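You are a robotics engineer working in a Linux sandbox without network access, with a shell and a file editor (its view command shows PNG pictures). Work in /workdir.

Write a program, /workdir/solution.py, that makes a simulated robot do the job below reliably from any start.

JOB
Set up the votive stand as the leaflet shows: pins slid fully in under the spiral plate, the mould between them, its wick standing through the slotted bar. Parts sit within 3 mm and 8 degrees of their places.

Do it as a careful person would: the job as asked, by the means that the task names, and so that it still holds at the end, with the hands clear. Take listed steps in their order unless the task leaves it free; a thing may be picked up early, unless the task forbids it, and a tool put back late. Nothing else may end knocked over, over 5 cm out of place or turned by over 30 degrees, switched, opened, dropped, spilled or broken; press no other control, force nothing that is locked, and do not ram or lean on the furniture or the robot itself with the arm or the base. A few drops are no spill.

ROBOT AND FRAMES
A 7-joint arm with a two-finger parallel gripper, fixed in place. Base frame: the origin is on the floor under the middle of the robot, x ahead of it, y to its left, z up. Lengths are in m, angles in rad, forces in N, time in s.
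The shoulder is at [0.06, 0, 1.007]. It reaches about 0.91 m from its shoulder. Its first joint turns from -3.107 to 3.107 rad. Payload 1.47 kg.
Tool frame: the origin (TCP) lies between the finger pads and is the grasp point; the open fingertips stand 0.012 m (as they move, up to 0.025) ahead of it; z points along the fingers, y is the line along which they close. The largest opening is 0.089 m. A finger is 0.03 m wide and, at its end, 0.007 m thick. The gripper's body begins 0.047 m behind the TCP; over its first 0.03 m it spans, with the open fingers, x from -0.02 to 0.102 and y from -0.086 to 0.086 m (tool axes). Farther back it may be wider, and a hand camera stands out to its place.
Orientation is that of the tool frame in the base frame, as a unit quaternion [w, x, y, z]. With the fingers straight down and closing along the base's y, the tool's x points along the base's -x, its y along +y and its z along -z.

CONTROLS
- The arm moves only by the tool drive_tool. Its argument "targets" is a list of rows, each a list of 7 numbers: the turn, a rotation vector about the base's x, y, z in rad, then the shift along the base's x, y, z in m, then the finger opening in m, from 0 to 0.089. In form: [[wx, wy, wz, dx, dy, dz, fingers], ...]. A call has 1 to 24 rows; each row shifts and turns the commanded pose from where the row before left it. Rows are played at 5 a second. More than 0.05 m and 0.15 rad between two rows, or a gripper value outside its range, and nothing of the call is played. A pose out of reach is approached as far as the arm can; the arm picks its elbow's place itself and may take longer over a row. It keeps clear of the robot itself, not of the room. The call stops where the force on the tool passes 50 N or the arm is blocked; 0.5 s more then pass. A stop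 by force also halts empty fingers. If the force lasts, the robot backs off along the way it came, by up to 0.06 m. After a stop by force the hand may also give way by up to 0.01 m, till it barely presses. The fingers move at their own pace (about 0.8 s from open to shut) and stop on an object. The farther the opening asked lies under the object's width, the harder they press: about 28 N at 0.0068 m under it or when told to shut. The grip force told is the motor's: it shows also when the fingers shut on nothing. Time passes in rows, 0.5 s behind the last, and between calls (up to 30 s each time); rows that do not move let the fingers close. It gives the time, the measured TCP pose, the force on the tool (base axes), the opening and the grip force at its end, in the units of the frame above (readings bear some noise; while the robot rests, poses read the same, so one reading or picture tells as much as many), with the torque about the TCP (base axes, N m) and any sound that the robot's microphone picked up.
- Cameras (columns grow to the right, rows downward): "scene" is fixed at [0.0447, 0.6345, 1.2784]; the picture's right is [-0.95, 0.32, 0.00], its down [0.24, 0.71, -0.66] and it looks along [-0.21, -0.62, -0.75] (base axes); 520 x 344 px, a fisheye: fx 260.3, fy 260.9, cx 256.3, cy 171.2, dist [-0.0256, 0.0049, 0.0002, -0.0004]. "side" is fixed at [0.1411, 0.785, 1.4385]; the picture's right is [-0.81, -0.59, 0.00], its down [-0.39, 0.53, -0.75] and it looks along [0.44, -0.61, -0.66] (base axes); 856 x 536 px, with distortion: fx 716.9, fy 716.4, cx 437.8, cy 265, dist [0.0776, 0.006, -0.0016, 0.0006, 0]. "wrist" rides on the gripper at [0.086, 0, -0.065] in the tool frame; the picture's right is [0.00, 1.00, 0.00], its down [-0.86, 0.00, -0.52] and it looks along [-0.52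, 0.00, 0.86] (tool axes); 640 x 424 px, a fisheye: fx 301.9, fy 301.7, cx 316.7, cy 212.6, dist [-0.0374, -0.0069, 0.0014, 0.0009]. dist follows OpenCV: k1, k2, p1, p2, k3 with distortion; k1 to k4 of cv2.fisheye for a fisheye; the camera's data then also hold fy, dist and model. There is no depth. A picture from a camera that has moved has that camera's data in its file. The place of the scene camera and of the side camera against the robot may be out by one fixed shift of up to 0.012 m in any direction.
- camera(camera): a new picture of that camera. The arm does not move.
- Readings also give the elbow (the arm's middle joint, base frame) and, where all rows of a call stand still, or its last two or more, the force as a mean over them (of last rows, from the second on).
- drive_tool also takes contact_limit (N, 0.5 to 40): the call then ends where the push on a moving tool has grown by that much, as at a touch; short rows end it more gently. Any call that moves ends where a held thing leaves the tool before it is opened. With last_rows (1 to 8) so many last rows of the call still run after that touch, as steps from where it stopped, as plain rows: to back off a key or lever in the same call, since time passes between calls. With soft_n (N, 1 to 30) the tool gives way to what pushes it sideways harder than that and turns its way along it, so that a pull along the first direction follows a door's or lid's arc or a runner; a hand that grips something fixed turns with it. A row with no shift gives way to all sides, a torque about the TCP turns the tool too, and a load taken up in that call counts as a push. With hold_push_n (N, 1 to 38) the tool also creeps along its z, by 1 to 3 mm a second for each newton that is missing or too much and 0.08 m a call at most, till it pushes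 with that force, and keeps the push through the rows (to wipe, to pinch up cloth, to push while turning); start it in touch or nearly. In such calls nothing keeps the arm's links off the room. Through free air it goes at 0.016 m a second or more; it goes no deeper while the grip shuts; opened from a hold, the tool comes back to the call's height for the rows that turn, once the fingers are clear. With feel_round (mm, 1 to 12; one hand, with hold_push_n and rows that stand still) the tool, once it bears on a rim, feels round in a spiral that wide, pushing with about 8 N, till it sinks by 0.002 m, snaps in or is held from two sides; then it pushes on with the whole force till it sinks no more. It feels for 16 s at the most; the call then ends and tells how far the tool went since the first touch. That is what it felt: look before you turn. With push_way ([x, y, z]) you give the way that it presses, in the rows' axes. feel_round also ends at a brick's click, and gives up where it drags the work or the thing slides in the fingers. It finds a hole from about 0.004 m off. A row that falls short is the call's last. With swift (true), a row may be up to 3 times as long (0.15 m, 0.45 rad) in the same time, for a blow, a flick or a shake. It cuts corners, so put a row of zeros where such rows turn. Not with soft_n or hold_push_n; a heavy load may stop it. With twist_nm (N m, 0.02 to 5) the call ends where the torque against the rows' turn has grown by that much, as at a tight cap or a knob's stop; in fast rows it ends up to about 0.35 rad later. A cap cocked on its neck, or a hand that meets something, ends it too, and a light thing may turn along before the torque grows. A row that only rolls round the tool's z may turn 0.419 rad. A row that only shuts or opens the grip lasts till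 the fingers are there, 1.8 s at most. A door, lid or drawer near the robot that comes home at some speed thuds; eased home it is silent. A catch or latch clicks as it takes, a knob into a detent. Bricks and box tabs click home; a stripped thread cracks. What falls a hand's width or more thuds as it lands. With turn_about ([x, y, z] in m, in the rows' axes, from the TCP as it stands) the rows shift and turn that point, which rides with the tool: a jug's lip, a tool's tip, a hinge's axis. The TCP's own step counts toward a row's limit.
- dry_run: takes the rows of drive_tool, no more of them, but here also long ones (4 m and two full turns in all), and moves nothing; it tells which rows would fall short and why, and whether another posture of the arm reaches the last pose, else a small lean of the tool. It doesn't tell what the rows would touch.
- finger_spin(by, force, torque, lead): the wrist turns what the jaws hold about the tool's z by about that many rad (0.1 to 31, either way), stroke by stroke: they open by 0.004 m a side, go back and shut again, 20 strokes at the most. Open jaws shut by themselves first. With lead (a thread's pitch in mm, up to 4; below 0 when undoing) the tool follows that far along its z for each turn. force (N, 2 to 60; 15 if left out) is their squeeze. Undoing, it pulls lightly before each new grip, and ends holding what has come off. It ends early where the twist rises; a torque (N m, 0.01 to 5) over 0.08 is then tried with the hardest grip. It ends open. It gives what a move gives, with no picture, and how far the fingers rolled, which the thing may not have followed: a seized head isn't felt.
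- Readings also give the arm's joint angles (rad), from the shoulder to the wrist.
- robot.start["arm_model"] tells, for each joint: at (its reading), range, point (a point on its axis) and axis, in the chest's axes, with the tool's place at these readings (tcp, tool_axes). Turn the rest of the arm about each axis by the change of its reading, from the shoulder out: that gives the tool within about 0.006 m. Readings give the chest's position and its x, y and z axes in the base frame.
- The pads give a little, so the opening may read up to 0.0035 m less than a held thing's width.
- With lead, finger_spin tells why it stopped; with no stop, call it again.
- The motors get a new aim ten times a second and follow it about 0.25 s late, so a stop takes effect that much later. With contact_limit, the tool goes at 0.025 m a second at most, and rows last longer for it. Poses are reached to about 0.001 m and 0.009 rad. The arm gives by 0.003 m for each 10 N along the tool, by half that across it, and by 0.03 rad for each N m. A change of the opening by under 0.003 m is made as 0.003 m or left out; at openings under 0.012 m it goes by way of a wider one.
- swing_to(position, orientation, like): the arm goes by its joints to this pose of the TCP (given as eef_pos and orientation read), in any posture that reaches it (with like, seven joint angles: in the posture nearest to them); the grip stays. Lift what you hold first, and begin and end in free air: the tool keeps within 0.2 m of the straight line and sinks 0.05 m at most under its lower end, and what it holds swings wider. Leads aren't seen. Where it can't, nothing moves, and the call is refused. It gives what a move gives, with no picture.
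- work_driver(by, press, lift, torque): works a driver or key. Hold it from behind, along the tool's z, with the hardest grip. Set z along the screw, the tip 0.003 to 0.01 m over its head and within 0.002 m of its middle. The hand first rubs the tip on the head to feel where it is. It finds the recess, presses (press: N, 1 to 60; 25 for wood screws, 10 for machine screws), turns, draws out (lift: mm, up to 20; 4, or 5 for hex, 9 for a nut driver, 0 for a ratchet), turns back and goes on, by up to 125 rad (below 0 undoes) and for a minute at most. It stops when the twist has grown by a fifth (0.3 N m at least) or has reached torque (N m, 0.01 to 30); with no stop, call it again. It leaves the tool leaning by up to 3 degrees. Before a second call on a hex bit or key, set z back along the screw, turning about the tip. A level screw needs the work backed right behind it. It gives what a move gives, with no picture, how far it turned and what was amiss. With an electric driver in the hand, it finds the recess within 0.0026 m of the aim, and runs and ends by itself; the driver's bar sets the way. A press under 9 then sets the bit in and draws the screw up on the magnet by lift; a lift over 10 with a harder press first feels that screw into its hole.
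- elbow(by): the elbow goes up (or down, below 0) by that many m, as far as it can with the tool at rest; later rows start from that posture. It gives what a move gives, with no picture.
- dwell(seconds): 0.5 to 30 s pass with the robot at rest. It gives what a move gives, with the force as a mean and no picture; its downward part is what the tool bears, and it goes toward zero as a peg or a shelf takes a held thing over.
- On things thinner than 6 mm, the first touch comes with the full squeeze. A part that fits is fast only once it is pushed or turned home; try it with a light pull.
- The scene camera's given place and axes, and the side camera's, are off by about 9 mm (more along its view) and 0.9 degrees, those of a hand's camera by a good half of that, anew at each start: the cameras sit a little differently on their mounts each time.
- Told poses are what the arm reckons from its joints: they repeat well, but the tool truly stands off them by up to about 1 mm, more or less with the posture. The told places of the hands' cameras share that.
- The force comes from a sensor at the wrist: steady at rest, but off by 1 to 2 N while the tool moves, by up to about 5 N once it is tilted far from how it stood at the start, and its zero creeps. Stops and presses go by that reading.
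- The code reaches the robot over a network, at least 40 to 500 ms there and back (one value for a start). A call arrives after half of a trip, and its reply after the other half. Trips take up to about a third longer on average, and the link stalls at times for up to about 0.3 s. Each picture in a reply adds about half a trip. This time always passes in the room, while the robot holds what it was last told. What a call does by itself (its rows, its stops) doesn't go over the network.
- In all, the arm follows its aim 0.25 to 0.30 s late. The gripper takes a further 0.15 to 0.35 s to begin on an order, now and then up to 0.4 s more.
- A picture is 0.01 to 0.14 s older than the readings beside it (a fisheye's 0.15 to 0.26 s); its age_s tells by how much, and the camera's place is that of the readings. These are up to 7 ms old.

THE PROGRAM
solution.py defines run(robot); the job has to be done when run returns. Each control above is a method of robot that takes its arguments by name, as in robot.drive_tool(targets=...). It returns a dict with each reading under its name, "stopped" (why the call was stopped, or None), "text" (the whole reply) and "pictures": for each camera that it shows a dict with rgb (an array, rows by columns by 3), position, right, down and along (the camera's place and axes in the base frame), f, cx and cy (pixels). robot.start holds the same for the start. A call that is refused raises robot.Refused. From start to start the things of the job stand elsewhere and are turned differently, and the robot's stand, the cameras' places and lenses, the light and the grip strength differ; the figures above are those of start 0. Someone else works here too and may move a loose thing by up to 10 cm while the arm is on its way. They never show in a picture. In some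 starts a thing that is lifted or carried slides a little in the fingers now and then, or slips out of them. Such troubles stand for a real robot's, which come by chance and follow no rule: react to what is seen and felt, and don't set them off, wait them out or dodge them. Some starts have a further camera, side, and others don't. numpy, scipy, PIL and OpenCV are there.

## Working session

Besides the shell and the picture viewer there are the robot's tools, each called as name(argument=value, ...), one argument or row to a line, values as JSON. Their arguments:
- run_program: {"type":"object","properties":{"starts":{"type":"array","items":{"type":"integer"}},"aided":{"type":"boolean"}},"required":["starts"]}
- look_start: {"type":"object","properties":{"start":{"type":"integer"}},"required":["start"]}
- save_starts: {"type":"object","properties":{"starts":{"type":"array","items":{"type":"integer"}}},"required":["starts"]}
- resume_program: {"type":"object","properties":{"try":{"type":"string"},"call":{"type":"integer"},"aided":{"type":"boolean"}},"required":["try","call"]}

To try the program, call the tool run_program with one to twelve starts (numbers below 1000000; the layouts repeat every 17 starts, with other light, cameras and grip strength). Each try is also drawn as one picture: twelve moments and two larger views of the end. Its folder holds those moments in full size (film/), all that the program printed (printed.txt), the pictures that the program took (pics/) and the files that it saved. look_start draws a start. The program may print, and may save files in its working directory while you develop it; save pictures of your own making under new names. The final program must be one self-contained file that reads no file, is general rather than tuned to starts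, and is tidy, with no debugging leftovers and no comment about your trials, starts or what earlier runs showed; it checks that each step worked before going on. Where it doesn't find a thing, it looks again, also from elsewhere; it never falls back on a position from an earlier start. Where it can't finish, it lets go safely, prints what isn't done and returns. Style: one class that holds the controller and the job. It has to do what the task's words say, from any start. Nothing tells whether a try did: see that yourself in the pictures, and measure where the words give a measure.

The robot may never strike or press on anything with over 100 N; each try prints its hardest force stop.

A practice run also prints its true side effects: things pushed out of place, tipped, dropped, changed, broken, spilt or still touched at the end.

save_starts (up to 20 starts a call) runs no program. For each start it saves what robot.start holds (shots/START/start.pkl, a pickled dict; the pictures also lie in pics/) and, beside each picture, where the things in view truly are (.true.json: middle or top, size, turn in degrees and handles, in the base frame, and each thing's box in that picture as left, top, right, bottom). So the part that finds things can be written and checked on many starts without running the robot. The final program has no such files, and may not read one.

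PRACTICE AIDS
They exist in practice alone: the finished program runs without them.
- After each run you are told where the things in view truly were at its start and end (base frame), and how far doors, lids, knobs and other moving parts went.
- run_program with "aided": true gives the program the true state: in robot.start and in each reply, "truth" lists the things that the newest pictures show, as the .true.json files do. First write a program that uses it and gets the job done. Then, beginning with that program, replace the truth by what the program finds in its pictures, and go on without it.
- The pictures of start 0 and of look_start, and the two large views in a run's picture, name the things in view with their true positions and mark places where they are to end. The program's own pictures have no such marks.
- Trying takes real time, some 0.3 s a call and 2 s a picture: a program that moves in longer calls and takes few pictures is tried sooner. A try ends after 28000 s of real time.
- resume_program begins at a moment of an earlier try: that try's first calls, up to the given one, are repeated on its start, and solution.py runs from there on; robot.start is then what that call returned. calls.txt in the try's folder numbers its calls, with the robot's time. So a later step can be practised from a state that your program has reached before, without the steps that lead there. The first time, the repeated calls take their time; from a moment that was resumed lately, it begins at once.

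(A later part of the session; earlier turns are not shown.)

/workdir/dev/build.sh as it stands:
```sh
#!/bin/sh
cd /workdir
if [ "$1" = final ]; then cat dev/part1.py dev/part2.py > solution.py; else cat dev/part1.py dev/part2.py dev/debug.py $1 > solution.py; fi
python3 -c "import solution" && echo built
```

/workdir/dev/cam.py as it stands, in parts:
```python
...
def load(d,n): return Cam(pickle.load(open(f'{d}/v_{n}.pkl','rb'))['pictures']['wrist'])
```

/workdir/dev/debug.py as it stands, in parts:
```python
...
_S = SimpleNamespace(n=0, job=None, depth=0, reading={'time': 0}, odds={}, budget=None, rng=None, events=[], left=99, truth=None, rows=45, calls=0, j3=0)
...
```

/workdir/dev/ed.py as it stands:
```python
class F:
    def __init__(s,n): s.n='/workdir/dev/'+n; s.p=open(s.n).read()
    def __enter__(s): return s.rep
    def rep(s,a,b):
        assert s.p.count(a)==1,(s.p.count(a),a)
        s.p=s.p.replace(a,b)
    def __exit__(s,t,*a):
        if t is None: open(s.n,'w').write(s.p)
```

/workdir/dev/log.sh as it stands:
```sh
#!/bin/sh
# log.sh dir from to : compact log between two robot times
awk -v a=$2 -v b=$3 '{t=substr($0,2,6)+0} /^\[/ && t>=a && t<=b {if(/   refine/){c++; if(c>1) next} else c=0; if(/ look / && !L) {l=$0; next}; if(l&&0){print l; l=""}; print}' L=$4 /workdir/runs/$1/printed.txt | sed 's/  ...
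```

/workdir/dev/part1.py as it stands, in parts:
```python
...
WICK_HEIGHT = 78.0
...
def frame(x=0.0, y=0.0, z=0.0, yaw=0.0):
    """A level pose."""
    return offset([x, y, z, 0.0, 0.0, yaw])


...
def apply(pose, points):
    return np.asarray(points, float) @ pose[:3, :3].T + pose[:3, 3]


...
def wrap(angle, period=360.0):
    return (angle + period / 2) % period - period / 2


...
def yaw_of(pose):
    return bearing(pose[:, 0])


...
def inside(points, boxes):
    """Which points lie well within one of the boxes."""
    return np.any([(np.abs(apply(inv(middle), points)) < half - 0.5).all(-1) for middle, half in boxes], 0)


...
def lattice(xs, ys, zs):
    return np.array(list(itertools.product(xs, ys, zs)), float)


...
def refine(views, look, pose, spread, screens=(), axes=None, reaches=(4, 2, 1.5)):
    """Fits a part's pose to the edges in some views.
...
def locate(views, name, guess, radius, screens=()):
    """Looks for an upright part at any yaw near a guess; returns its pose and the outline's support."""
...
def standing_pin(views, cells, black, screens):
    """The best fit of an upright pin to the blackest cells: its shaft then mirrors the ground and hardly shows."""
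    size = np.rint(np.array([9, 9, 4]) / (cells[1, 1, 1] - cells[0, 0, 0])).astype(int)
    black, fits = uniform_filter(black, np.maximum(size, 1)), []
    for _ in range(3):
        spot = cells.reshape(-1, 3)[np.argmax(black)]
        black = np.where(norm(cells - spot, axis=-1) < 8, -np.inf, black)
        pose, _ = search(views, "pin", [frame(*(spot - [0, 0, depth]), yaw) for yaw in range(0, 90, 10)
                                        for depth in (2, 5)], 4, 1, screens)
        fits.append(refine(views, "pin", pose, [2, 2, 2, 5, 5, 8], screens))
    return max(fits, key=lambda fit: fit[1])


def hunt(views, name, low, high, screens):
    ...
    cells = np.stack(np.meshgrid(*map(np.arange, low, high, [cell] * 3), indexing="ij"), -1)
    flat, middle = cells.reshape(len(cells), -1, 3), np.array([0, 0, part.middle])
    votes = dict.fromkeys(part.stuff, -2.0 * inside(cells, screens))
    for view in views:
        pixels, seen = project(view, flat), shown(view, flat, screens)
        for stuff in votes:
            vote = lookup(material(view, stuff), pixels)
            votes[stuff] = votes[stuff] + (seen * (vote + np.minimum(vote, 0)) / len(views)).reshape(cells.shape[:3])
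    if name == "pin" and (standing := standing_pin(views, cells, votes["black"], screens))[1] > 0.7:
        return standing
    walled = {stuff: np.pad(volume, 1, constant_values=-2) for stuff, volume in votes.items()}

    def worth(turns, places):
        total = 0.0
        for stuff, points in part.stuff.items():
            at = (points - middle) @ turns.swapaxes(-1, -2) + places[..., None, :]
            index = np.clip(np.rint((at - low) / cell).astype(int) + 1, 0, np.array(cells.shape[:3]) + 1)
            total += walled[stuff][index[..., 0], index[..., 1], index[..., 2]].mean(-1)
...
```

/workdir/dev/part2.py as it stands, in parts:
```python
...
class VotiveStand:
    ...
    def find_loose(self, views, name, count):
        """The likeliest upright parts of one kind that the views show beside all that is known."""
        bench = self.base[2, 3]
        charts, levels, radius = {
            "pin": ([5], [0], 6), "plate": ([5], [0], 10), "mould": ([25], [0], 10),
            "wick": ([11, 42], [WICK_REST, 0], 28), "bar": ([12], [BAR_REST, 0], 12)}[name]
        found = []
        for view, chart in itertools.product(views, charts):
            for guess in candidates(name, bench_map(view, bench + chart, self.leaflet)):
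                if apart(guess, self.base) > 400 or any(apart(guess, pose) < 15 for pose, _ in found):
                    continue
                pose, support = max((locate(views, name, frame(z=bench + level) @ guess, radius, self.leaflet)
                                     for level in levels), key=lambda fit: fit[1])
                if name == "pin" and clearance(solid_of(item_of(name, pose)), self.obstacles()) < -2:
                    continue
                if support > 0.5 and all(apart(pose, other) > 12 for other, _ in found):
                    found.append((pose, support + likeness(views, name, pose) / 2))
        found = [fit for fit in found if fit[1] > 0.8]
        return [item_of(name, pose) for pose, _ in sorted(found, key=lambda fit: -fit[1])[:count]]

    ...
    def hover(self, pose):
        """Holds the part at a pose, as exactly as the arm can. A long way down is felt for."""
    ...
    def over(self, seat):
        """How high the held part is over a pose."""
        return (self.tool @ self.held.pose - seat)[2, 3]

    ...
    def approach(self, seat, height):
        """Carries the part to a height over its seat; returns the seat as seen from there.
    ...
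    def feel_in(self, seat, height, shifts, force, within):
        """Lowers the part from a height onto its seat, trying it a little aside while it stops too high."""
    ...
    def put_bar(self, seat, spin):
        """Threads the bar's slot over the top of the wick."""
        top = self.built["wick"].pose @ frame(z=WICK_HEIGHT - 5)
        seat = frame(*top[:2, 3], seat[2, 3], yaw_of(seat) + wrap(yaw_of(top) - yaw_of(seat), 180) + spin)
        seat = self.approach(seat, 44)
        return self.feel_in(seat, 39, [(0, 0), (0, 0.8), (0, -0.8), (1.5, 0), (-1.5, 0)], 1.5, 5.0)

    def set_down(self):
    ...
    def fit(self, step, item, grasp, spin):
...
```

run_program(
  starts=[11,12,13,15,16],
  aided=true,
)

```text
start 11: the program ran to its end; ended at 712 s after 378 calls; force stops 0; side effects: none; picture: runs/018_start11/film.png
truly, at the start (base frame, m): sliding pin middle [0.471, 0.295, 0.736], turned -128.0 degrees; sliding pin middle [0.453, 0.397, 0.736], turned -150.0 degrees; sliding pin middle [0.514, 0.415, 0.736], turned -71.0 degrees; sliding pin middle [0.637, 0.502, 0.736], turned 91.0 degrees; spiral plate middle [0.479, 0.08, 0.733], turned -80.0 degrees; votive mould middle [0.663, 0.408, 0.745], turned 9.0 degrees; short wooden wick middle [0.672, 0.175, 0.763], turned -90.0 degrees; slotted bar middle [0.672, 0.065, 0.735], turned -90.0 degrees
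truly, at the end (base frame, m): sliding pin middle [0.587, 0.268, 0.739], turned -90.0 degrees; sliding pin middle [0.555, 0.3, 0.739], turned -180.0 degrees; sliding pin middle [0.619, 0.3, 0.739], turned -90.0 degrees; sliding pin middle [0.587, 0.332, 0.739], turned 90.0 degrees; spiral plate middle [0.587, 0.292, 0.743], turned -92.0 degrees; votive mould middle [0.587, 0.3, 0.761], turned -2.0 degrees; short wooden wick middle [0.587, 0.301, 0.781], turned -90.0 degrees; slotted bar middle [0.587, 0.301, 0.79], turned -90.0 degrees; votive stand leaflet middle [0.861, 0.366, 0.848], turned -87.0 degrees
35.0 y-90.0 l0.3) support 0.82
[ 705.1|376]    refine wick [82, 83, 84] (586.6,299.6,741.0 y-90.0 l0.0) -> (587.7,299.8,740.9 y-89.9 l0.8) support 0.98
[ 705.1|376]    refine bar [82, 83, 84] (586.6,299.6,785.0 y-90.0 l0.0) -> (587.1,300.6,785.2 y-89.7 l0.6) support 0.96
[ 705.1|376] inspect first pin:0.24 second pin:0.16 third pin:0.18 fourth pin:0.19 plate:0.36 mould:0.20 wick:0.26 bar:0.46 
[ 707.4|377] set_fingers 40.0 -> 40.0 force 0.0 F [-0.2, 0.1, 0.4] 
The votive stand is set up.
                                                                                                                                                                                                                                                                                                                                                                                                                                                                                                                                                                                                                                                                                                                                                                                                                                                                                                                                                                                                                                                                                                                                                                                                                                                                                                                                        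                                                                                                                                                                                                                                                                                                                                                                                                                                                                                                                                                                                                                                    
EVENTS +first | +second | +third | +fourth | +plate | +mould | +wick | +bar | maxj3 1.3
missing [] cpu 24

start 12: the program ran to its end; ended at 656 s after 372 calls; force stops 0; side effects: none; picture: runs/018_start12/film.png
truly, at the start (base frame, m): sliding pin middle [0.614, 0.248, 0.736], turned -98.0 degrees; sliding pin middle [0.422, 0.214, 0.736], turned -115.0 degrees; sliding pin middle [0.66, 0.29, 0.736], turned -69.0 degrees; sliding pin middle [0.565, 0.328, 0.736], turned -100.0 degrees; spiral plate middle [0.46, -0.065, 0.733], turned 25.0 degrees; votive mould middle [0.647, 0.356, 0.745], turned 83.0 degrees; short wooden wick middle [0.672, 0.025, 0.763], turned -90.0 degrees; slotted bar middle [0.672, -0.085, 0.735], turned -90.0 degrees
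truly, at the end (base frame, m): sliding pin middle [0.587, 0.119, 0.739], turned -90.0 degrees; sliding pin middle [0.555, 0.15, 0.739], turned -90.0 degrees; sliding pin middle [0.618, 0.15, 0.739], turned 0.0 degrees; sliding pin middle [0.587, 0.182, 0.739], turned -180.0 degrees; spiral plate middle [0.587, 0.142, 0.743], turned -92.0 degrees; votive mould middle [0.587, 0.15, 0.761], turned 71.0 degrees; short wooden wick middle [0.587, 0.15, 0.781], turned -90.0 degrees; slotted bar middle [0.588, 0.15, 0.79], turned -91.0 degrees; votive stand leaflet middle [0.833, 0.223, 0.848], turned -88.0 degrees; weight pin middle [0.532, 0.58, 0.754], turned 90.0 degrees; small funnel middle [0.587, 0.58, 0.745], turned 90.0 degrees
4.6 y-90.0 l0.3) support 0.89
[ 649.2|370]    refine wick [82, 83, 84] (586.2,151.4,740.9 y-90.0 l0.0) -> (586.9,150.5,740.7 y-90.0 l0.6) support 1.00
[ 649.2|370]    refine bar [82, 83, 84] (586.2,151.4,784.9 y-90.0 l0.0) -> (586.9,150.7,785.2 y-90.7 l0.9) support 0.97
[ 649.2|370] inspect first pin:0.29 second pin:0.14 third pin:0.17 fourth pin:0.16 plate:0.20 mould:0.19 wick:0.33 bar:0.39 
[ 651.2|371] set_fingers 40.0 -> 40.1 force 0.1 F [0.0, -0.3, -0.2] 
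The votive stand is set up.
                                                                                                                                                                                                                                                                                                                                                                                                                                                                                                                                                                                                                                                                                                                                                                                                                                                                                                                                                                                                                                                                                                                                                                                                                                                                                                                                                                                                                                                                                                                                                                                                                                                                                                                                                                                                                                                                                                                                                                            
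EVENTS +first | +second | +third | +fourth | +plate | +mould | +wick | +bar | maxj3 2.3
missing [] cpu 27

start 13: the program ran to its end; ended at 696 s after 398 calls; force stops 0; side effects: none; picture: runs/018_start13/film.png
truly, at the start (base frame, m): sliding pin middle [0.56, 0.355, 0.736], turned 105.0 degrees; sliding pin middle [0.704, 0.327, 0.736], turned -82.0 degrees; sliding pin middle [0.532, 0.254, 0.736], turned -66.0 degrees; sliding pin middle [0.653, 0.317, 0.736], turned -81.0 degrees; spiral plate middle [0.48, 0.056, 0.733], turned -103.0 degrees; votive mould middle [0.706, 0.404, 0.745], turned 81.0 degrees; short wooden wick middle [0.722, 0.075, 0.763], turned -90.0 degrees; slotted bar middle [0.722, -0.035, 0.735], turned -90.0 degrees
truly, at the end (base frame, m): sliding pin middle [0.637, 0.232, 0.739], turned 90.0 degrees; sliding pin middle [0.605, 0.2, 0.739], turned -91.0 degrees; sliding pin middle [0.669, 0.2, 0.739], turned 0.0 degrees; sliding pin middle [0.637, 0.168, 0.739], turned -90.0 degrees; spiral plate middle [0.637, 0.192, 0.743], turned -92.0 degrees; votive mould middle [0.637, 0.2, 0.761], turned 59.0 degrees; short wooden wick middle [0.638, 0.201, 0.781], turned -90.0 degrees; slotted bar middle [0.638, 0.201, 0.79], turned -90.0 degrees; votive stand leaflet middle [0.885, 0.183, 0.848], turned -91.0 degrees
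2, 93] (637.6,201.1,740.4 y-90.0 l0.0) -> (638.6,201.1,740.3 y-90.8 l0.3) support 0.98
[ 689.4|396]    refine bar [91, 92, 93] (637.6,201.1,784.4 y-90.0 l0.0) -> (638.2,201.8,784.4 y-90.4 l0.1) support 0.96
[ 689.4|396] inspect first pin:0.11 second pin:0.22 third pin:0.25 fourth pin:0.18 plate:0.33 mould:0.29 wick:0.39 bar:0.37 
[ 691.4|397] set_fingers 40.0 -> 40.5 force 0.0 F [0.7, 0.1, -0.6] 
The votive stand is set up.
                                                                                                                                                                                                                                                                                                                                                                                                                                                                                                                                                                                                                                                                                                                                                                                                                                                                                                                                                                                                                                                                                                                                                                                                                                                                                                                                                                                                                                                                                                                                                                                                                                                                                                                                                                                                                                                                                                                                                                            
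EVENTS +first | +second | +third | +fourth | !the plate is no longer where it was | hunt plate l0 z-1 t1.35 | +plate | +mould | +wick | +bar | maxj3 1.7
missing [] cpu 32

start 15: the program ran to its end; ended at 674 s after 438 calls; force stops 0; side effects: none; picture: runs/018_start15/film.png
truly, at the start (base frame, m): sliding pin middle [0.535, 0.394, 0.736], turned -66.0 degrees; sliding pin middle [0.503, 0.424, 0.736], turned -79.0 degrees; sliding pin middle [0.507, 0.343, 0.736], turned -57.0 degrees; sliding pin middle [0.619, 0.411, 0.736], turned 70.0 degrees; spiral plate middle [0.502, 0.14, 0.733], turned -73.0 degrees; votive mould middle [0.712, 0.475, 0.745], turned 116.0 degrees; short wooden wick middle [0.722, 0.175, 0.763], turned -90.0 degrees; slotted bar middle [0.722, 0.065, 0.735], turned -90.0 degrees
truly, at the end (base frame, m): sliding pin middle [0.605, 0.301, 0.739], turned -90.0 degrees; sliding pin middle [0.637, 0.332, 0.739], turned -90.0 degrees; sliding pin middle [0.669, 0.3, 0.739], turned 0.0 degrees; sliding pin middle [0.637, 0.268, 0.739], turned 91.0 degrees; spiral plate middle [0.637, 0.291, 0.743], turned -92.0 degrees; votive mould middle [0.636, 0.3, 0.761], turned 112.0 degrees; short wooden wick middle [0.636, 0.301, 0.781], turned -90.0 degrees; slotted bar middle [0.636, 0.3, 0.79], turned -90.0 degrees; votive stand leaflet middle [0.904, 0.361, 0.848], turned -84.0 degrees
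,740.9 y-90.0 l0.0) -> (636.5,300.5,740.9 y-90.1 l0.8) support 0.94
[ 667.7|436]    refine bar [97, 98, 99] (637.1,300.3,784.9 y-90.0 l0.0) -> (636.6,300.0,785.4 y-89.8 l0.5) support 0.96
[ 667.7|436] inspect first pin:0.30 second pin:0.24 third pin:0.18 fourth pin:0.12 plate:0.26 mould:0.52 wick:0.44 bar:0.29 
[ 669.3|437] set_fingers 40.0 -> 40.0 force 0.0 F [-0.6, -0.1, -0.3] 
The votive stand is set up.
                                                                                                                                                                                                                                                                                                                                                                                                                                                                                                                                                                                                                                                                                                                                                                                                                                                                                                                                                                                                                                                                                                                                                                                                                                                                                                                                                                                                                                                                                                                                                                                                                                                                                                                                                                                                                                                                                                                                                                            
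EVENTS +first | +second | +third | +fourth | REAL-SLIP plate | !the plate slipped from the fingers | hunt plate l0 z-1 t1.38 | +plate | +mould | +wick | +bar | maxj3 1.1
missing [] cpu 32

start 16: the program ran to its end; ended at 692 s after 439 calls; force stops 0; side effects: none; picture: runs/018_start16/film.png
truly, at the start (base frame, m): sliding pin middle [0.452, 0.261, 0.736], turned 82.0 degrees; sliding pin middle [0.422, 0.204, 0.736], turned -171.0 degrees; sliding pin middle [0.688, 0.262, 0.736], turned -74.0 degrees; sliding pin middle [0.549, 0.319, 0.736], turned -94.0 degrees; spiral plate middle [0.449, -0.024, 0.733], turned -77.0 degrees; votive mould middle [0.685, 0.352, 0.745], turned 86.0 degrees; short wooden wick middle [0.672, 0.025, 0.763], turned -90.0 degrees; slotted bar middle [0.672, -0.085, 0.735], turned -90.0 degrees
truly, at the end (base frame, m): sliding pin middle [0.554, 0.15, 0.739], turned 92.0 degrees; sliding pin middle [0.619, 0.15, 0.739], turned -180.0 degrees; sliding pin middle [0.587, 0.119, 0.739], turned -89.0 degrees; sliding pin middle [0.587, 0.182, 0.739], turned -89.0 degrees; spiral plate middle [0.587, 0.143, 0.743], turned -92.0 degrees; votive mould middle [0.586, 0.151, 0.761], turned 68.0 degrees; short wooden wick middle [0.586, 0.151, 0.781], turned -91.0 degrees; slotted bar middle [0.585, 0.151, 0.79], turned -90.0 degrees; weight pin middle [0.532, 0.58, 0.754], turned 90.0 degrees; votive stand leaflet middle [0.868, 0.051, 0.848], turned -94.0 degrees; small funnel middle [0.587, 0.58, 0.745], turned 90.0 degrees
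efine wick [99, 100, 101] (585.3,151.1,740.7 y-89.9 l0.0) -> (584.7,152.0,740.7 y-90.8 l0.2) support 0.98
[ 685.6|437]    refine bar [99, 100, 101] (585.3,151.1,784.7 y-89.9 l0.0) -> (583.9,151.3,785.0 y-90.3 l0.4) support 0.96
[ 685.6|437] inspect first pin:0.35 second pin:0.62 third pin:0.20 fourth pin:0.27 plate:0.39 mould:0.36 wick:0.47 bar:0.58 
[ 687.6|438] set_fingers 40.0 -> 40.0 force 0.0 F [-0.3, 0.4, 0.8] 
The votive stand is set up.
                                                                                                                                                                                                                                                                                                                                                                                                                                                                                                                                                                                                                                                                                                                                                                                                                                                                                                                                                                                                                                                                                                                                                                                                                                                                                                                                                                                                                                                                                                                                                                                                                                                                                                                                                                                                                                                                                                                                                                            
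EVENTS +first | +second | +third | +fourth | +plate | +mould | +wick | +bar | faults bar | hunt bar l0 z66 t1.28 | +bar | maxj3 2.3
missing [] cpu 32
```

```bash
cd /workdir && grep -n "TAKE bar" runs/018_start16/printed.txt | head; dev/log.sh 018_start16 560 690 0 200 | tail -60
```

```text
271:[ 547.5|351] TAKE bar (670.4,-82.7,730.7 y90.1 l0.0)  tool (670.4,-82.7,758.2 h90.1 p0.0 r0.0)
306:[ 626.3|400] TAKE bar (582.8,152.1,785.1 y89.3 l0.2) stray tool (582.7,152.2,812.5 h89.3 p-0.1 r0.1)
[ 560.2|360] drive {'contact_limit': 4} -> (671.5,-84.6,757.4 h90.3 p0.5 r-0.6) miss [-0.1 -0.3 -0.8] F [0.1, 0.1, 0.8] w 27.9 
[ 561.6|361] set_fingers 0.0 -> 16.1 force 27.7 F [0.2, 0.3, 1.0] 
[ 563.8|364] refine bar [85] (671.1,-83.9,739.6 y90.3 l0.6) -> (671.6,-83.7,740.2 y90.5 l0.8) support 0.86
[ 572.9|368] refine bar [86] (584.4,151.5,827.7 y89.5 l0.3) -> (585.2,151.4,827.6 y89.7 l0.2) support 0.73
[ 575.5|371] settle miss [-0.06 0.03 0.17] turn [-0.16 -0.67 0.13] 
[ 585.0|373] drive {'contact_limit': 1.5} -> (582.4,151.0,812.2 h89.4 p-0.1 r0.7) miss [-0.7 0.3 9.3] stopped in row 17 F [-0.2, 0.3, 1.1] w 16.1 
[ 585.0|373] feel_in True over 1.27 
[ 586.4|374] set_fingers 28.0 -> 27.9 force 0.1 F [-0.2, 0.4, 0.4] 
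[ 588.0|375] fit bar 
[ 603.5|384] refine plate [87, 88, 89] (585.3,151.1,728.7 y-89.9 l0.0) -> (585.2,151.6,727.7 y-90.9 l0.1) support 0.83
[ 603.5|384] inspect first pin:0.35 second pin:0.62 third pin:0.20 fourth pin:0.27 plate:0.33 mould:0.42 wick:0.64 FAULTS ['bar'] 
[ 604.9|385] set_fingers 28.0 -> 27.9 force 0.0 F [-0.1, 0.7, 0.6] 
[ 626.3|400] HUNT bar [90, 91, 92, 93, 94] [470.0, 36.0, 719.0] [700.0, 266.0, 831.0] -> (582.8,152.1,785.1 y89.3 l0.2) trust 1.28 err [-1.2 1.1 -1.4] tilt 0 cpu 7
[ 626.3|400] plan_fitting bar place (585.3,151.1,812.2 h90.1 p0.0 r0.0) 
[ 626.3|400] TAKE bar (582.8,152.1,785.1 y89.3 l0.2) stray tool (582.7,152.2,812.5 h89.3 p-0.1 r0.1)
[ 634.4|401] set_fingers 28.0 -> 27.9 force 0.1 F [-0.3, 0.1, 0.5] 
[ 639.0|404] refine bar [95] (582.8,152.1,785.1 y89.3 l0.2) -> (583.0,151.8,785.0 y89.1 l0.5) support 0.93
[ 641.2|407] refine bar [96] (583.0,151.8,785.0 y89.1 l0.5) -> (583.2,151.6,785.3 y89.1 l0.3) support 0.96
[ 644.8|411] settle miss [ 0.14 0.66 -0.3 ] turn [0.41 0.88 0.21] 
[ 646.0|412] drive {'contact_limit': 4} -> (583.4,152.0,812.9 h89.3 p0.5 r-1.1) miss [-0.3 0. 0.2] F [-0.6, -0.3, 0.9] w 27.9 
[ 647.4|413] set_fingers 0.0 -> 16.1 force 27.7 F [-0.4, 0.1, 1.0] 
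[ 649.6|416] refine bar [97] (583.1,151.6,794.4 y89.4 l1.0) -> (583.6,151.2,793.9 y89.3 l1.0) support 0.87
[ 652.8|419] refine bar [98] (583.9,150.6,829.0 y89.8 l0.2) -> (584.4,150.7,829.6 y89.8 l0.2) support 0.86
[ 657.2|424] settle miss [ 0.17 -0.02 -0.8 ] turn [0.43 0.52 0.01] 
[ 666.5|426] drive {'contact_limit': 1.5} -> (583.9,151.4,812.9 h89.6 p0.8 r-0.5) miss [ 0.4 -0.3 8.5] stopped in row 16 F [-0.1, 0.3, 0.9] w 16.1 
[ 666.5|426] feel_in True over 0.50 
[ 668.1|427] set_fingers 28.0 -> 27.9 force 0.1 F [-0.2, 0.0, 0.5] 
[ 669.7|428] fit bar 
[ 685.6|437] refine plate [99, 100, 101] (585.3,151.1,728.7 y-89.9 l0.0) -> (585.5,151.9,727.8 y-90.7 l0.5) support 0.87
[ 685.6|437] inspect first pin:0.35 second pin:0.62 third pin:0.20 fourth pin:0.27 plate:0.39 mould:0.36 wick:0.47 bar:0.58 
[ 687.6|438] set_fingers 40.0 -> 40.0 force 0.0 F [-0.3, 0.4, 0.8] 
```

View /workdir/runs/018_start16/film.png

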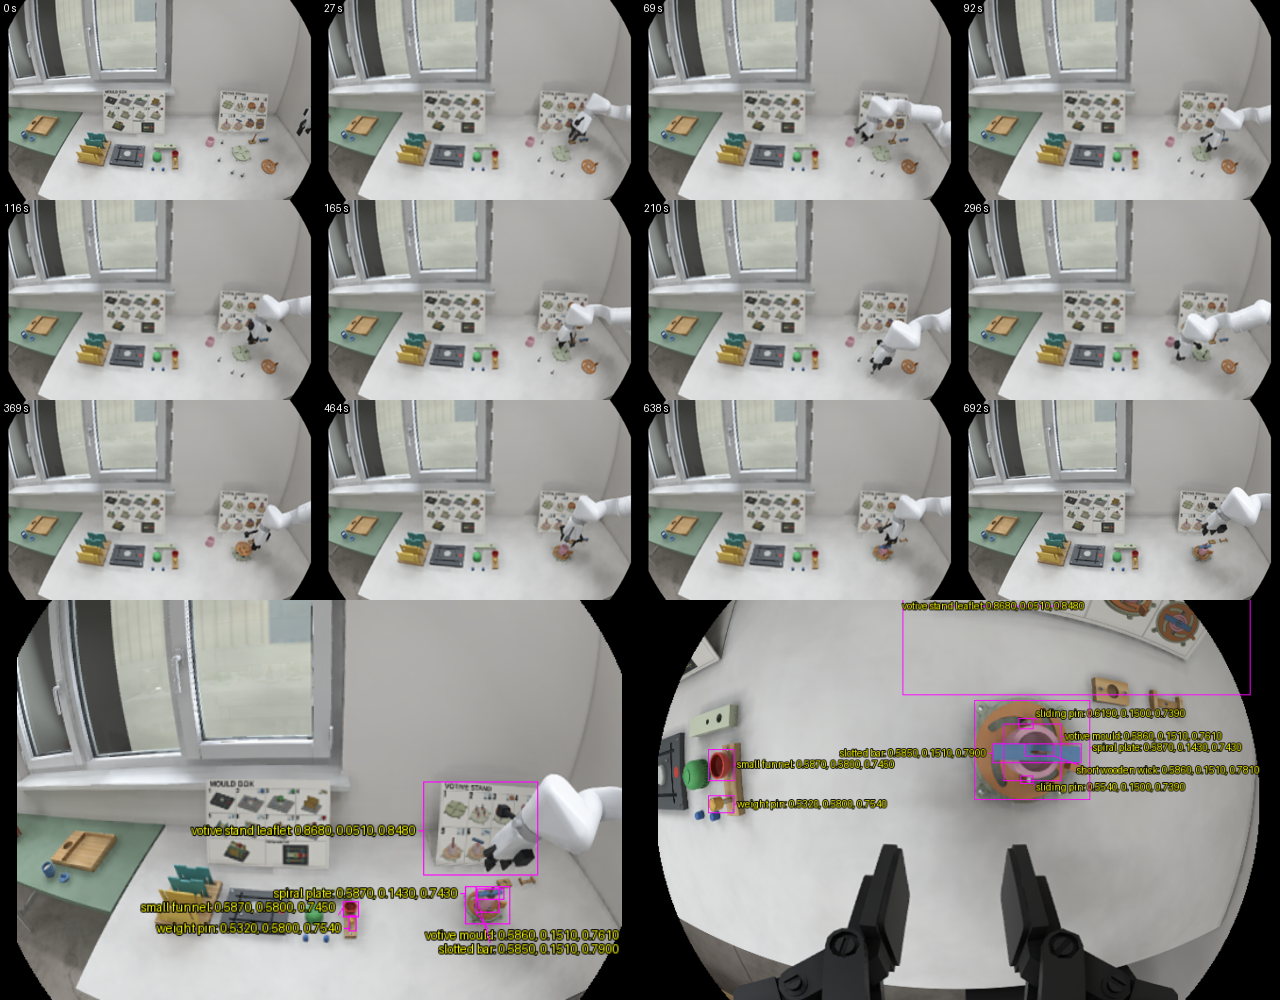

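```bash
cd /workdir && cat > /tmp/e.py <<'EOF'
import sys; sys.path.insert(0,'/workdir/dev')
from ed import F
with F('part1.py') as rep:
    rep('''    """The best fit of an upright pin to the blackest cells: its shaft then mirrors the ground and hardly shows."""
    size = np.rint(np.array([9, 9, 4]) / (cells[1, 1, 1] - cells[0, 0, 0])).astype(int)
    black, fits = uniform_filter(black, np.maximum(size, 1)), []
''','''    """Fits an upright pin to the blackest cells, if it can: its shaft then mirrors the ground and hardly shows."""
    size = np.rint(np.array([9, 9, 4]) / (cells[1, 1, 1] - cells[0, 0, 0])).astype(int)
    black = uniform_filter(black, np.maximum(size, 1))
''')
    rep('''        fits.append(refine(views, "pin", pose, [2, 2, 2, 5, 5, 8], screens))
    return max(fits, key=lambda fit: fit[1])
''','''        pose, support = refine(views, "pin", pose, [2, 2, 2, 5, 5, 8], screens)
        if support > 0.7 and not inside(apply(pose, lattice([0], [0], (2, 4, 12))), screens).any():
            return pose, support
    return None
''')
    rep('''    if name == "pin" and (standing := standing_pin(views, cells, votes["black"], screens))[1] > 0.7:
''','''    if name == "pin" and (standing := standing_pin(views, cells, votes["black"], screens)):
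''')
with F('part2.py') as rep:
    rep('''                pose, support = max((locate(views, name, frame(z=bench + level) @ guess, radius, self.leaflet)
                                     for level in levels), key=lambda fit: fit[1])
''','''                fits = [locate(views, name, frame(z=bench + level) @ guess, radius, self.leaflet) for level in levels]
                pose, support = fits[-1] if fits[-1][1] > fits[0][1] + 0.15 else fits[0]
''')
    rep('''        """Threads the bar's slot over the top of the wick."""
        top = self.built["wick"].pose @ frame(z=WICK_HEIGHT - 5)
        seat = frame(*top[:2, 3], seat[2, 3], yaw_of(seat) + wrap(yaw_of(top) - yaw_of(seat), 180) + spin)
        seat = self.approach(seat, 44)
        return self.feel_in(seat, 39, [(0, 0), (0, 0.8), (0, -0.8), (1.5, 0), (-1.5, 0)], 1.5, 5.0)
''','''        """Threads the bar's slot over the top of the wick, then brings the two to the middle."""
        top = self.built["wick"].pose @ frame(z=WICK_HEIGHT - 5)
        aim = frame(*top[:2, 3], seat[2, 3], yaw_of(seat) + wrap(yaw_of(top) - yaw_of(seat), 180) + spin)
        seen = self.approach(aim, 44)
        if not self.feel_in(seen, 39, [(0, 0), (0, 0.8), (0, -0.8), (1.5, 0), (-1.5, 0)], 1.5, 5.0):
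            return False
        self.hover(frame(*(seat - aim)[:2, 3], self.over(seen) + 1) @ seen)
        return True
''')
EOF
python3 /tmp/e.py && cat > /tmp/x.py <<'EOF'
_S.odds={'pin':.8}; _S.left=4; _S.rows=32; _SEED=11
EOF
dev/build.sh /tmp/x.py
```

```text
built
```

run_program(
  starts=[0,1,2,3],
  aided=true,
)

```text
start 0: the program ran to its end; ended at 999 s after 551 calls; force stops 0; side effects: none; picture: runs/019_start0/film.png
truly, at the start (base frame, m): sliding pin middle [0.518, 0.394, 0.736], turned -93.0 degrees; sliding pin middle [0.538, 0.477, 0.736], turned -67.0 degrees; sliding pin middle [0.456, 0.396, 0.736], turned -72.0 degrees; sliding pin middle [0.653, 0.503, 0.736], turned -82.0 degrees; spiral plate middle [0.454, 0.151, 0.733], turned -120.0 degrees; votive mould middle [0.666, 0.411, 0.745], turned 107.0 degrees; short wooden wick middle [0.672, 0.175, 0.763], turned -90.0 degrees; slotted bar middle [0.672, 0.065, 0.735], turned -90.0 degrees
truly, at the end (base frame, m): sliding pin middle [0.587, 0.269, 0.739], turned -89.0 degrees; sliding pin middle [0.555, 0.301, 0.739], turned -89.0 degrees; sliding pin middle [0.618, 0.301, 0.739], turned -1.0 degrees; sliding pin middle [0.587, 0.332, 0.739], turned -88.0 degrees; spiral plate middle [0.587, 0.292, 0.743], turned -92.0 degrees; votive mould middle [0.587, 0.301, 0.761], turned 91.0 degrees; short wooden wick middle [0.587, 0.301, 0.781], turned -90.0 degrees; slotted bar middle [0.586, 0.3, 0.79], turned -90.0 degrees; votive stand leaflet middle [0.817, 0.288, 0.848], turned -88.0 degrees
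ect first pin:0.28 second pin:0.18 third pin:0.16 fourth pin:0.26 plate:0.34 mould:0.23 wick:0.21 bar:0.29 
[ 994.0|550] set_fingers 40.0 -> 40.1 force 0.0 F [0.4, -1.1, -0.2] 
The votive stand is set up.
                                                                                                                                                                                                                                                                                                                                                                                                                                                                                                                                                                                                                                                                                                                                                                                                                                                                                                                                                                                                                                                                                                                                                                                                                                                                                                                                                                                                                                                                                                                                                                                                                                                                                                                                                                                                                                                                                                                                                                            
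EVENTS +first | inject pin | !the pin slipped from the fingers | hunt pin l1 z1 t0.98 | +second | inject pin | !the pin slipped from the fingers | hunt pin l3 z5 t0.83 | inject pin | !the pin slipped from the fingers | hunt pin l1 z4 t0.81 | +third | inject pin | !the pin slipped from the fingers | hunt pin l1 z5 t0.83 | +fourth | +plate | +mould | +wick | +bar | maxj3 1.2
missing [] cpu 42

start 1: the program ran to its end; ended at 950 s after 596 calls; force stops 0; side effects: none; picture: runs/019_start1/film.png
truly, at the start (base frame, m): sliding pin middle [0.427, 0.313, 0.736], turned 153.0 degrees; sliding pin middle [0.452, 0.387, 0.736], turned -90.0 degrees; sliding pin middle [0.563, 0.411, 0.736], turned -90.0 degrees; sliding pin middle [0.545, 0.441, 0.736], turned -73.0 degrees; spiral plate middle [0.452, 0.193, 0.733], turned -77.0 degrees; votive mould middle [0.663, 0.423, 0.745], turned 112.0 degrees; short wooden wick middle [0.672, 0.175, 0.763], turned -90.0 degrees; slotted bar middle [0.672, 0.065, 0.735], turned -90.0 degrees; votive stand leaflet middle [0.819, 0.311, 0.848], turned -93.0 degrees
truly, at the end (base frame, m): sliding pin middle [0.619, 0.301, 0.739], turned 180.0 degrees; sliding pin middle [0.554, 0.3, 0.739], turned -90.0 degrees; sliding pin middle [0.587, 0.268, 0.739], turned -90.0 degrees; sliding pin middle [0.587, 0.333, 0.739], turned -90.0 degrees; spiral plate middle [0.586, 0.292, 0.743], turned -92.0 degrees; votive mould middle [0.586, 0.301, 0.761], turned 108.0 degrees; short wooden wick middle [0.585, 0.302, 0.781], turned -90.0 degrees; slotted bar middle [0.586, 0.3, 0.79], turned -89.0 degrees; votive stand leaflet middle [0.819, 0.311, 0.848], turned -93.0 degrees
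7|594] inspect first pin:0.24 second pin:0.37 third pin:0.38 fourth pin:0.22 plate:0.30 mould:0.51 wick:0.77 bar:0.40 
[ 945.3|595] set_fingers 40.0 -> 39.9 force 0.1 F [0.5, 0.1, 0.0] 
The votive stand is set up.
                                                                                                                                                                                                                                                                                                                                                                                                                                                                                                                                                                                                                                                                                                                                                                                                                                                                                                                                                                                                                                                                                                                                                                                                                                                                                                                                                                                                                                                                                                                                                                                                                                                                                                                                                                                                                                                                                                                                                                            
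EVENTS +first | inject pin | !the pin slipped from the fingers | hunt pin l97 z18 t1.07 | down | hunt pin l96 z8 t0.89 | down | hunt pin l1 z2 t0.98 | inject pin | !the pin slipped from the fingers | hunt pin l1 z5 t0.75 | +second | inject pin | !the pin slipped from the fingers | hunt pin l3 z5 t0.85 | +third | +fourth | +plate | +mould | +wick | +bar | maxj3 1.4
missing [] cpu 57

start 2: the program ran to its end; ended at 1162 s after 615 calls; force stops 0; side effects: none; picture: runs/019_start2/film.png
truly, at the start (base frame, m): sliding pin middle [0.627, 0.399, 0.736], turned -56.0 degrees; sliding pin middle [0.509, 0.401, 0.736], turned -107.0 degrees; sliding pin middle [0.475, 0.328, 0.736], turned -112.0 degrees; sliding pin middle [0.641, 0.434, 0.736], turned -82.0 degrees; spiral plate middle [0.445, 0.071, 0.733], turned 70.0 degrees; votive mould middle [0.705, 0.436, 0.745], turned 106.0 degrees; short wooden wick middle [0.672, 0.125, 0.763], turned -90.0 degrees; slotted bar middle [0.672, 0.008, 0.735], turned -88.0 degrees
truly, at the end (base frame, m): sliding pin middle [0.618, 0.25, 0.739], turned 0.0 degrees; sliding pin middle [0.555, 0.25, 0.739], turned 0.0 degrees; sliding pin middle [0.587, 0.218, 0.739], turned -90.0 degrees; sliding pin middle [0.587, 0.282, 0.739], turned -178.0 degrees; spiral plate middle [0.586, 0.242, 0.743], turned -92.0 degrees; votive mould middle [0.586, 0.25, 0.761], turned 102.0 degrees; short wooden wick middle [0.587, 0.25, 0.781], turned -90.0 degrees; slotted bar middle [0.587, 0.25, 0.79], turned -89.0 degrees; votive stand leaflet middle [0.87, 0.228, 0.848], turned -91.0 degrees
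n:0.15 plate:0.36 mould:0.45 wick:0.28 bar:0.25 
[1157.6|614] set_fingers 40.0 -> 39.9 force 0.0 F [-0.2, -0.3, 0.4] 
The votive stand is set up.
                                                                                                                                                                                                                                                                                                                                                                                                                                                                                                                                                                                                                                                                                                                                                                                                                                                                                                                                                                                                                                                                                                                                                                                                                                                                                                                                                                                                                                                                                                                                                                                                                                                                                                                                                                                                                                                                                                                                                                            
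EVENTS +first | inject pin | !the pin slipped from the fingers | hunt pin l1 z11 t0.95 | +second | inject pin | !the pin slipped from the fingers | hunt pin l4 z5 t0.75 | inject pin | !the pin slipped from the fingers | hunt pin l81 z10 t0.81 | down | hunt pin l1 z2 t0.96 | +third | REAL-SLIP pin | !the pin slipped from the fingers | hunt pin l0 z1 t0.96 | hunt pin l2 z1 t0.97 | +fourth | +plate | +mould | +wick | +bar | maxj3 1.8
missing [] cpu 53

start 3: the program ran to its end; ended at 1085 s after 531 calls; force stops 0; side effects: none; picture: runs/019_start3/film.png
truly, at the start (base frame, m): sliding pin middle [0.619, 0.373, 0.736], turned -33.0 degrees; sliding pin middle [0.628, 0.451, 0.736], turned 68.0 degrees; sliding pin middle [0.558, 0.393, 0.736], turned -125.0 degrees; sliding pin middle [0.435, 0.325, 0.736], turned 162.0 degrees; spiral plate middle [0.419, 0.153, 0.733], turned 149.0 degrees; votive mould middle [0.72, 0.425, 0.745], turned 102.0 degrees; short wooden wick middle [0.672, 0.125, 0.763], turned -90.0 degrees; slotted bar middle [0.672, 0.015, 0.735], turned -90.0 degrees
truly, at the end (base frame, m): sliding pin middle [0.587, 0.218, 0.739], turned 0.0 degrees; sliding pin middle [0.587, 0.282, 0.739], turned 91.0 degrees; sliding pin middle [0.618, 0.251, 0.739], turned 0.0 degrees; sliding pin middle [0.555, 0.25, 0.739], turned 180.0 degrees; spiral plate middle [0.586, 0.242, 0.743], turned -92.0 degrees; votive mould middle [0.586, 0.25, 0.761], turned 94.0 degrees; short wooden wick middle [0.586, 0.25, 0.781], turned -90.0 degrees; slotted bar middle [0.586, 0.25, 0.79], turned -89.0 degrees; votive stand leaflet middle [0.831, 0.153, 0.848], turned -93.0 degrees
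-88.6 l1.1) support 0.96
[1077.4|529] inspect first pin:0.22 second pin:0.10 third pin:0.12 fourth pin:0.16 plate:0.37 mould:0.35 wick:0.35 bar:0.44 
[1080.0|530] set_fingers 40.0 -> 39.9 force 0.1 F [0.5, 0.2, 0.0] 
The votive stand is set up.
                                                                                                                                                                                                                                                                                                                                                                                                                                                                                                                                                                                                                                                                                                                                                                                                                                                                                                                                                                                                                                                                                                                                                                                                                                                                                                                                                                                                                                                                                                                                                                                                                                                                                                                                                                                                                                                                                                                                                                            
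EVENTS +first | inject pin | !the pin slipped from the fingers | hunt pin l81 z17 t0.99 | down | hunt pin l1 z1 t0.99 | +second | inject pin | !the pin slipped from the fingers | hunt pin l1 z4 t0.76 | +third | inject pin | !the pin slipped from the fingers | hunt pin l1 z4 t0.79 | +fourth | +plate | +mould | +wick | +bar | maxj3 1.2
missing [] cpu 48
```

```bash
cd /workdir && cat > /tmp/fin.py <<'EOF'
import sys, glob, pickle, numpy as np
sys.path.insert(0,'/workdir')
for r in sys.argv[1:]:
  for d in sorted(glob.glob(f'/workdir/runs/{r}*')):
    fs=sorted(glob.glob(d+'/v*.pkl'))
    if not fs: continue
    o=pickle.load(open(fs[-1],'rb')); T=o['truth']
    if not T: continue
    b=o['state']['base']; B=np.array([587 if b[0,3]<610 else 637, round(b[1,3]/50)*50])
    s=d.split('/')[-1]+' told base %s '%np.round(b[:2,3]-B,1)
    for n,k in (('votive mould','mould'),('short wooden wick','wick'),('slotted bar','bar')):
        t=[x for x in T if x['name']==n]
        if t and k in o['state']['built']:
            c=1000*np.array(t[0]['centre'][:2])-B
            e=o['state']['built'][k].pose[:2,3]-b[:2,3]
            s+=f"| {k} {np.round(c,1)} est {np.round(e,1)} tilt {t[0]['tilt']} "
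    print(s)
EOF
python3 /tmp/fin.py 017 018 019; grep -n "TAKE mould\|TAKE wick\|TAKE bar" runs/019_start1/printed.txt
```

```text
017_start10 told base [-0.4  0.5] | mould [0. 0.] est [ 0.2 -0.1] tilt 0 | wick [0. 0.] est [ 0.5 -0.1] tilt 0 | bar [1. 1.] est [0. 0.] tilt 0 
017_start5 told base [-0.6  0.2] | mould [0. 0.] est [ 0.2 -0.3] tilt 0 | wick [0. 1.] est [0.6 0.8] tilt 0 | bar [1. 1.] est [0. 0.] tilt 0 
017_start8 told base [0.4 0. ] | mould [0. 0.] est [-0.4 -0.6] tilt 0 | wick [0. 0.] est [-0.1 -0.2] tilt 0 | bar [0. 0.] est [0. 0.] tilt 0 
017_start9 told base [0.2 0.2] | mould [-1.  0.] est [-1.4 -0.4] tilt 0 | wick [-2.  0.] est [-1.6 -0.2] tilt 0 | bar [-2.  0.] est [0. 0.] tilt 0 
018_start11 told base [-0.4 -0.4] | mould [0. 0.] est [ 0.4 -0.1] tilt 0 | wick [0. 1.] est [0.7 1.4] tilt 1 | bar [0. 1.] est [0. 0.] tilt 0 
018_start12 told base [-0.8  1.4] | mould [0. 0.] est [-0.1 -0.4] tilt 0 | wick [0. 0.] est [ 0.2 -0.5] tilt 0 | bar [1. 0.] est [0. 0.] tilt 0 
018_start13 told base [0.6 1.1] | mould [0. 0.] est [ 0.7 -0.1] tilt 0 | wick [1. 1.] est [1.2 0.5] tilt 0 | bar [1. 1.] est [0. 0.] tilt 0 
018_start15 told base [0.1 0.3] | mould [-1.  0.] est [-1.  -0.8] tilt 0 | wick [-1.  1.] est [-1.1  0.9] tilt 0 | bar [-1.  0.] est [0. 0.] tilt 0 
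018_start16 told base [-1.7  1.1] | mould [-1.  1.] est [-0.9  0.4] tilt 0 | wick [-1.  1.] est [-1.2  1. ] tilt 0 | bar [-2.  1.] est [0. 0.] tilt 0 
019_start0 told base [-1.4  0.3] | mould [0. 1.] est [0.6 0.1] tilt 0 | wick [0. 1.] est [0.  0.4] tilt 0 | bar [-1.  0.] est [0. 0.] tilt 0 
019_start1 told base [-1.   0.2] | mould [-1.  1.] est [-1.1  0.7] tilt 0 | wick [-2.  2.] est [-0.6  1.1] tilt 0 | bar [-1.  0.] est [0. 0.] tilt 0 
019_start2 told base [-0.3  0.7] | mould [-1.  0.] est [-0.9 -0.6] tilt 0 | wick [0. 0.] est [ 0.1 -0.1] tilt 0 | bar [0. 0.] est [0. 0.] tilt 0 
019_start3 told base [-0.4 -0.4] | mould [-1.  0.] est [-0.8 -0.3] tilt 0 | wick [-1.  0.] est [-0.9 -0.2] tilt 0 | bar [-1.  0.] est [0. 0.] tilt 0 
321:[ 735.6|453] TAKE mould (662.1,423.6,719.0 y63.4 l0.0)  tool (660.1,422.3,773.5 h33.4 p10.0 r0.0)
351:[ 807.4|501] TAKE wick (670.8,175.2,723.0 y90.6 l0.0)  tool (670.9,171.1,807.1 h90.6 p15.0 r0.0)
387:[ 876.5|548] TAKE bar (671.1,65.4,731.0 y90.1 l0.0)  tool (671.1,65.4,758.5 h90.1 p0.0 r0.0)
```

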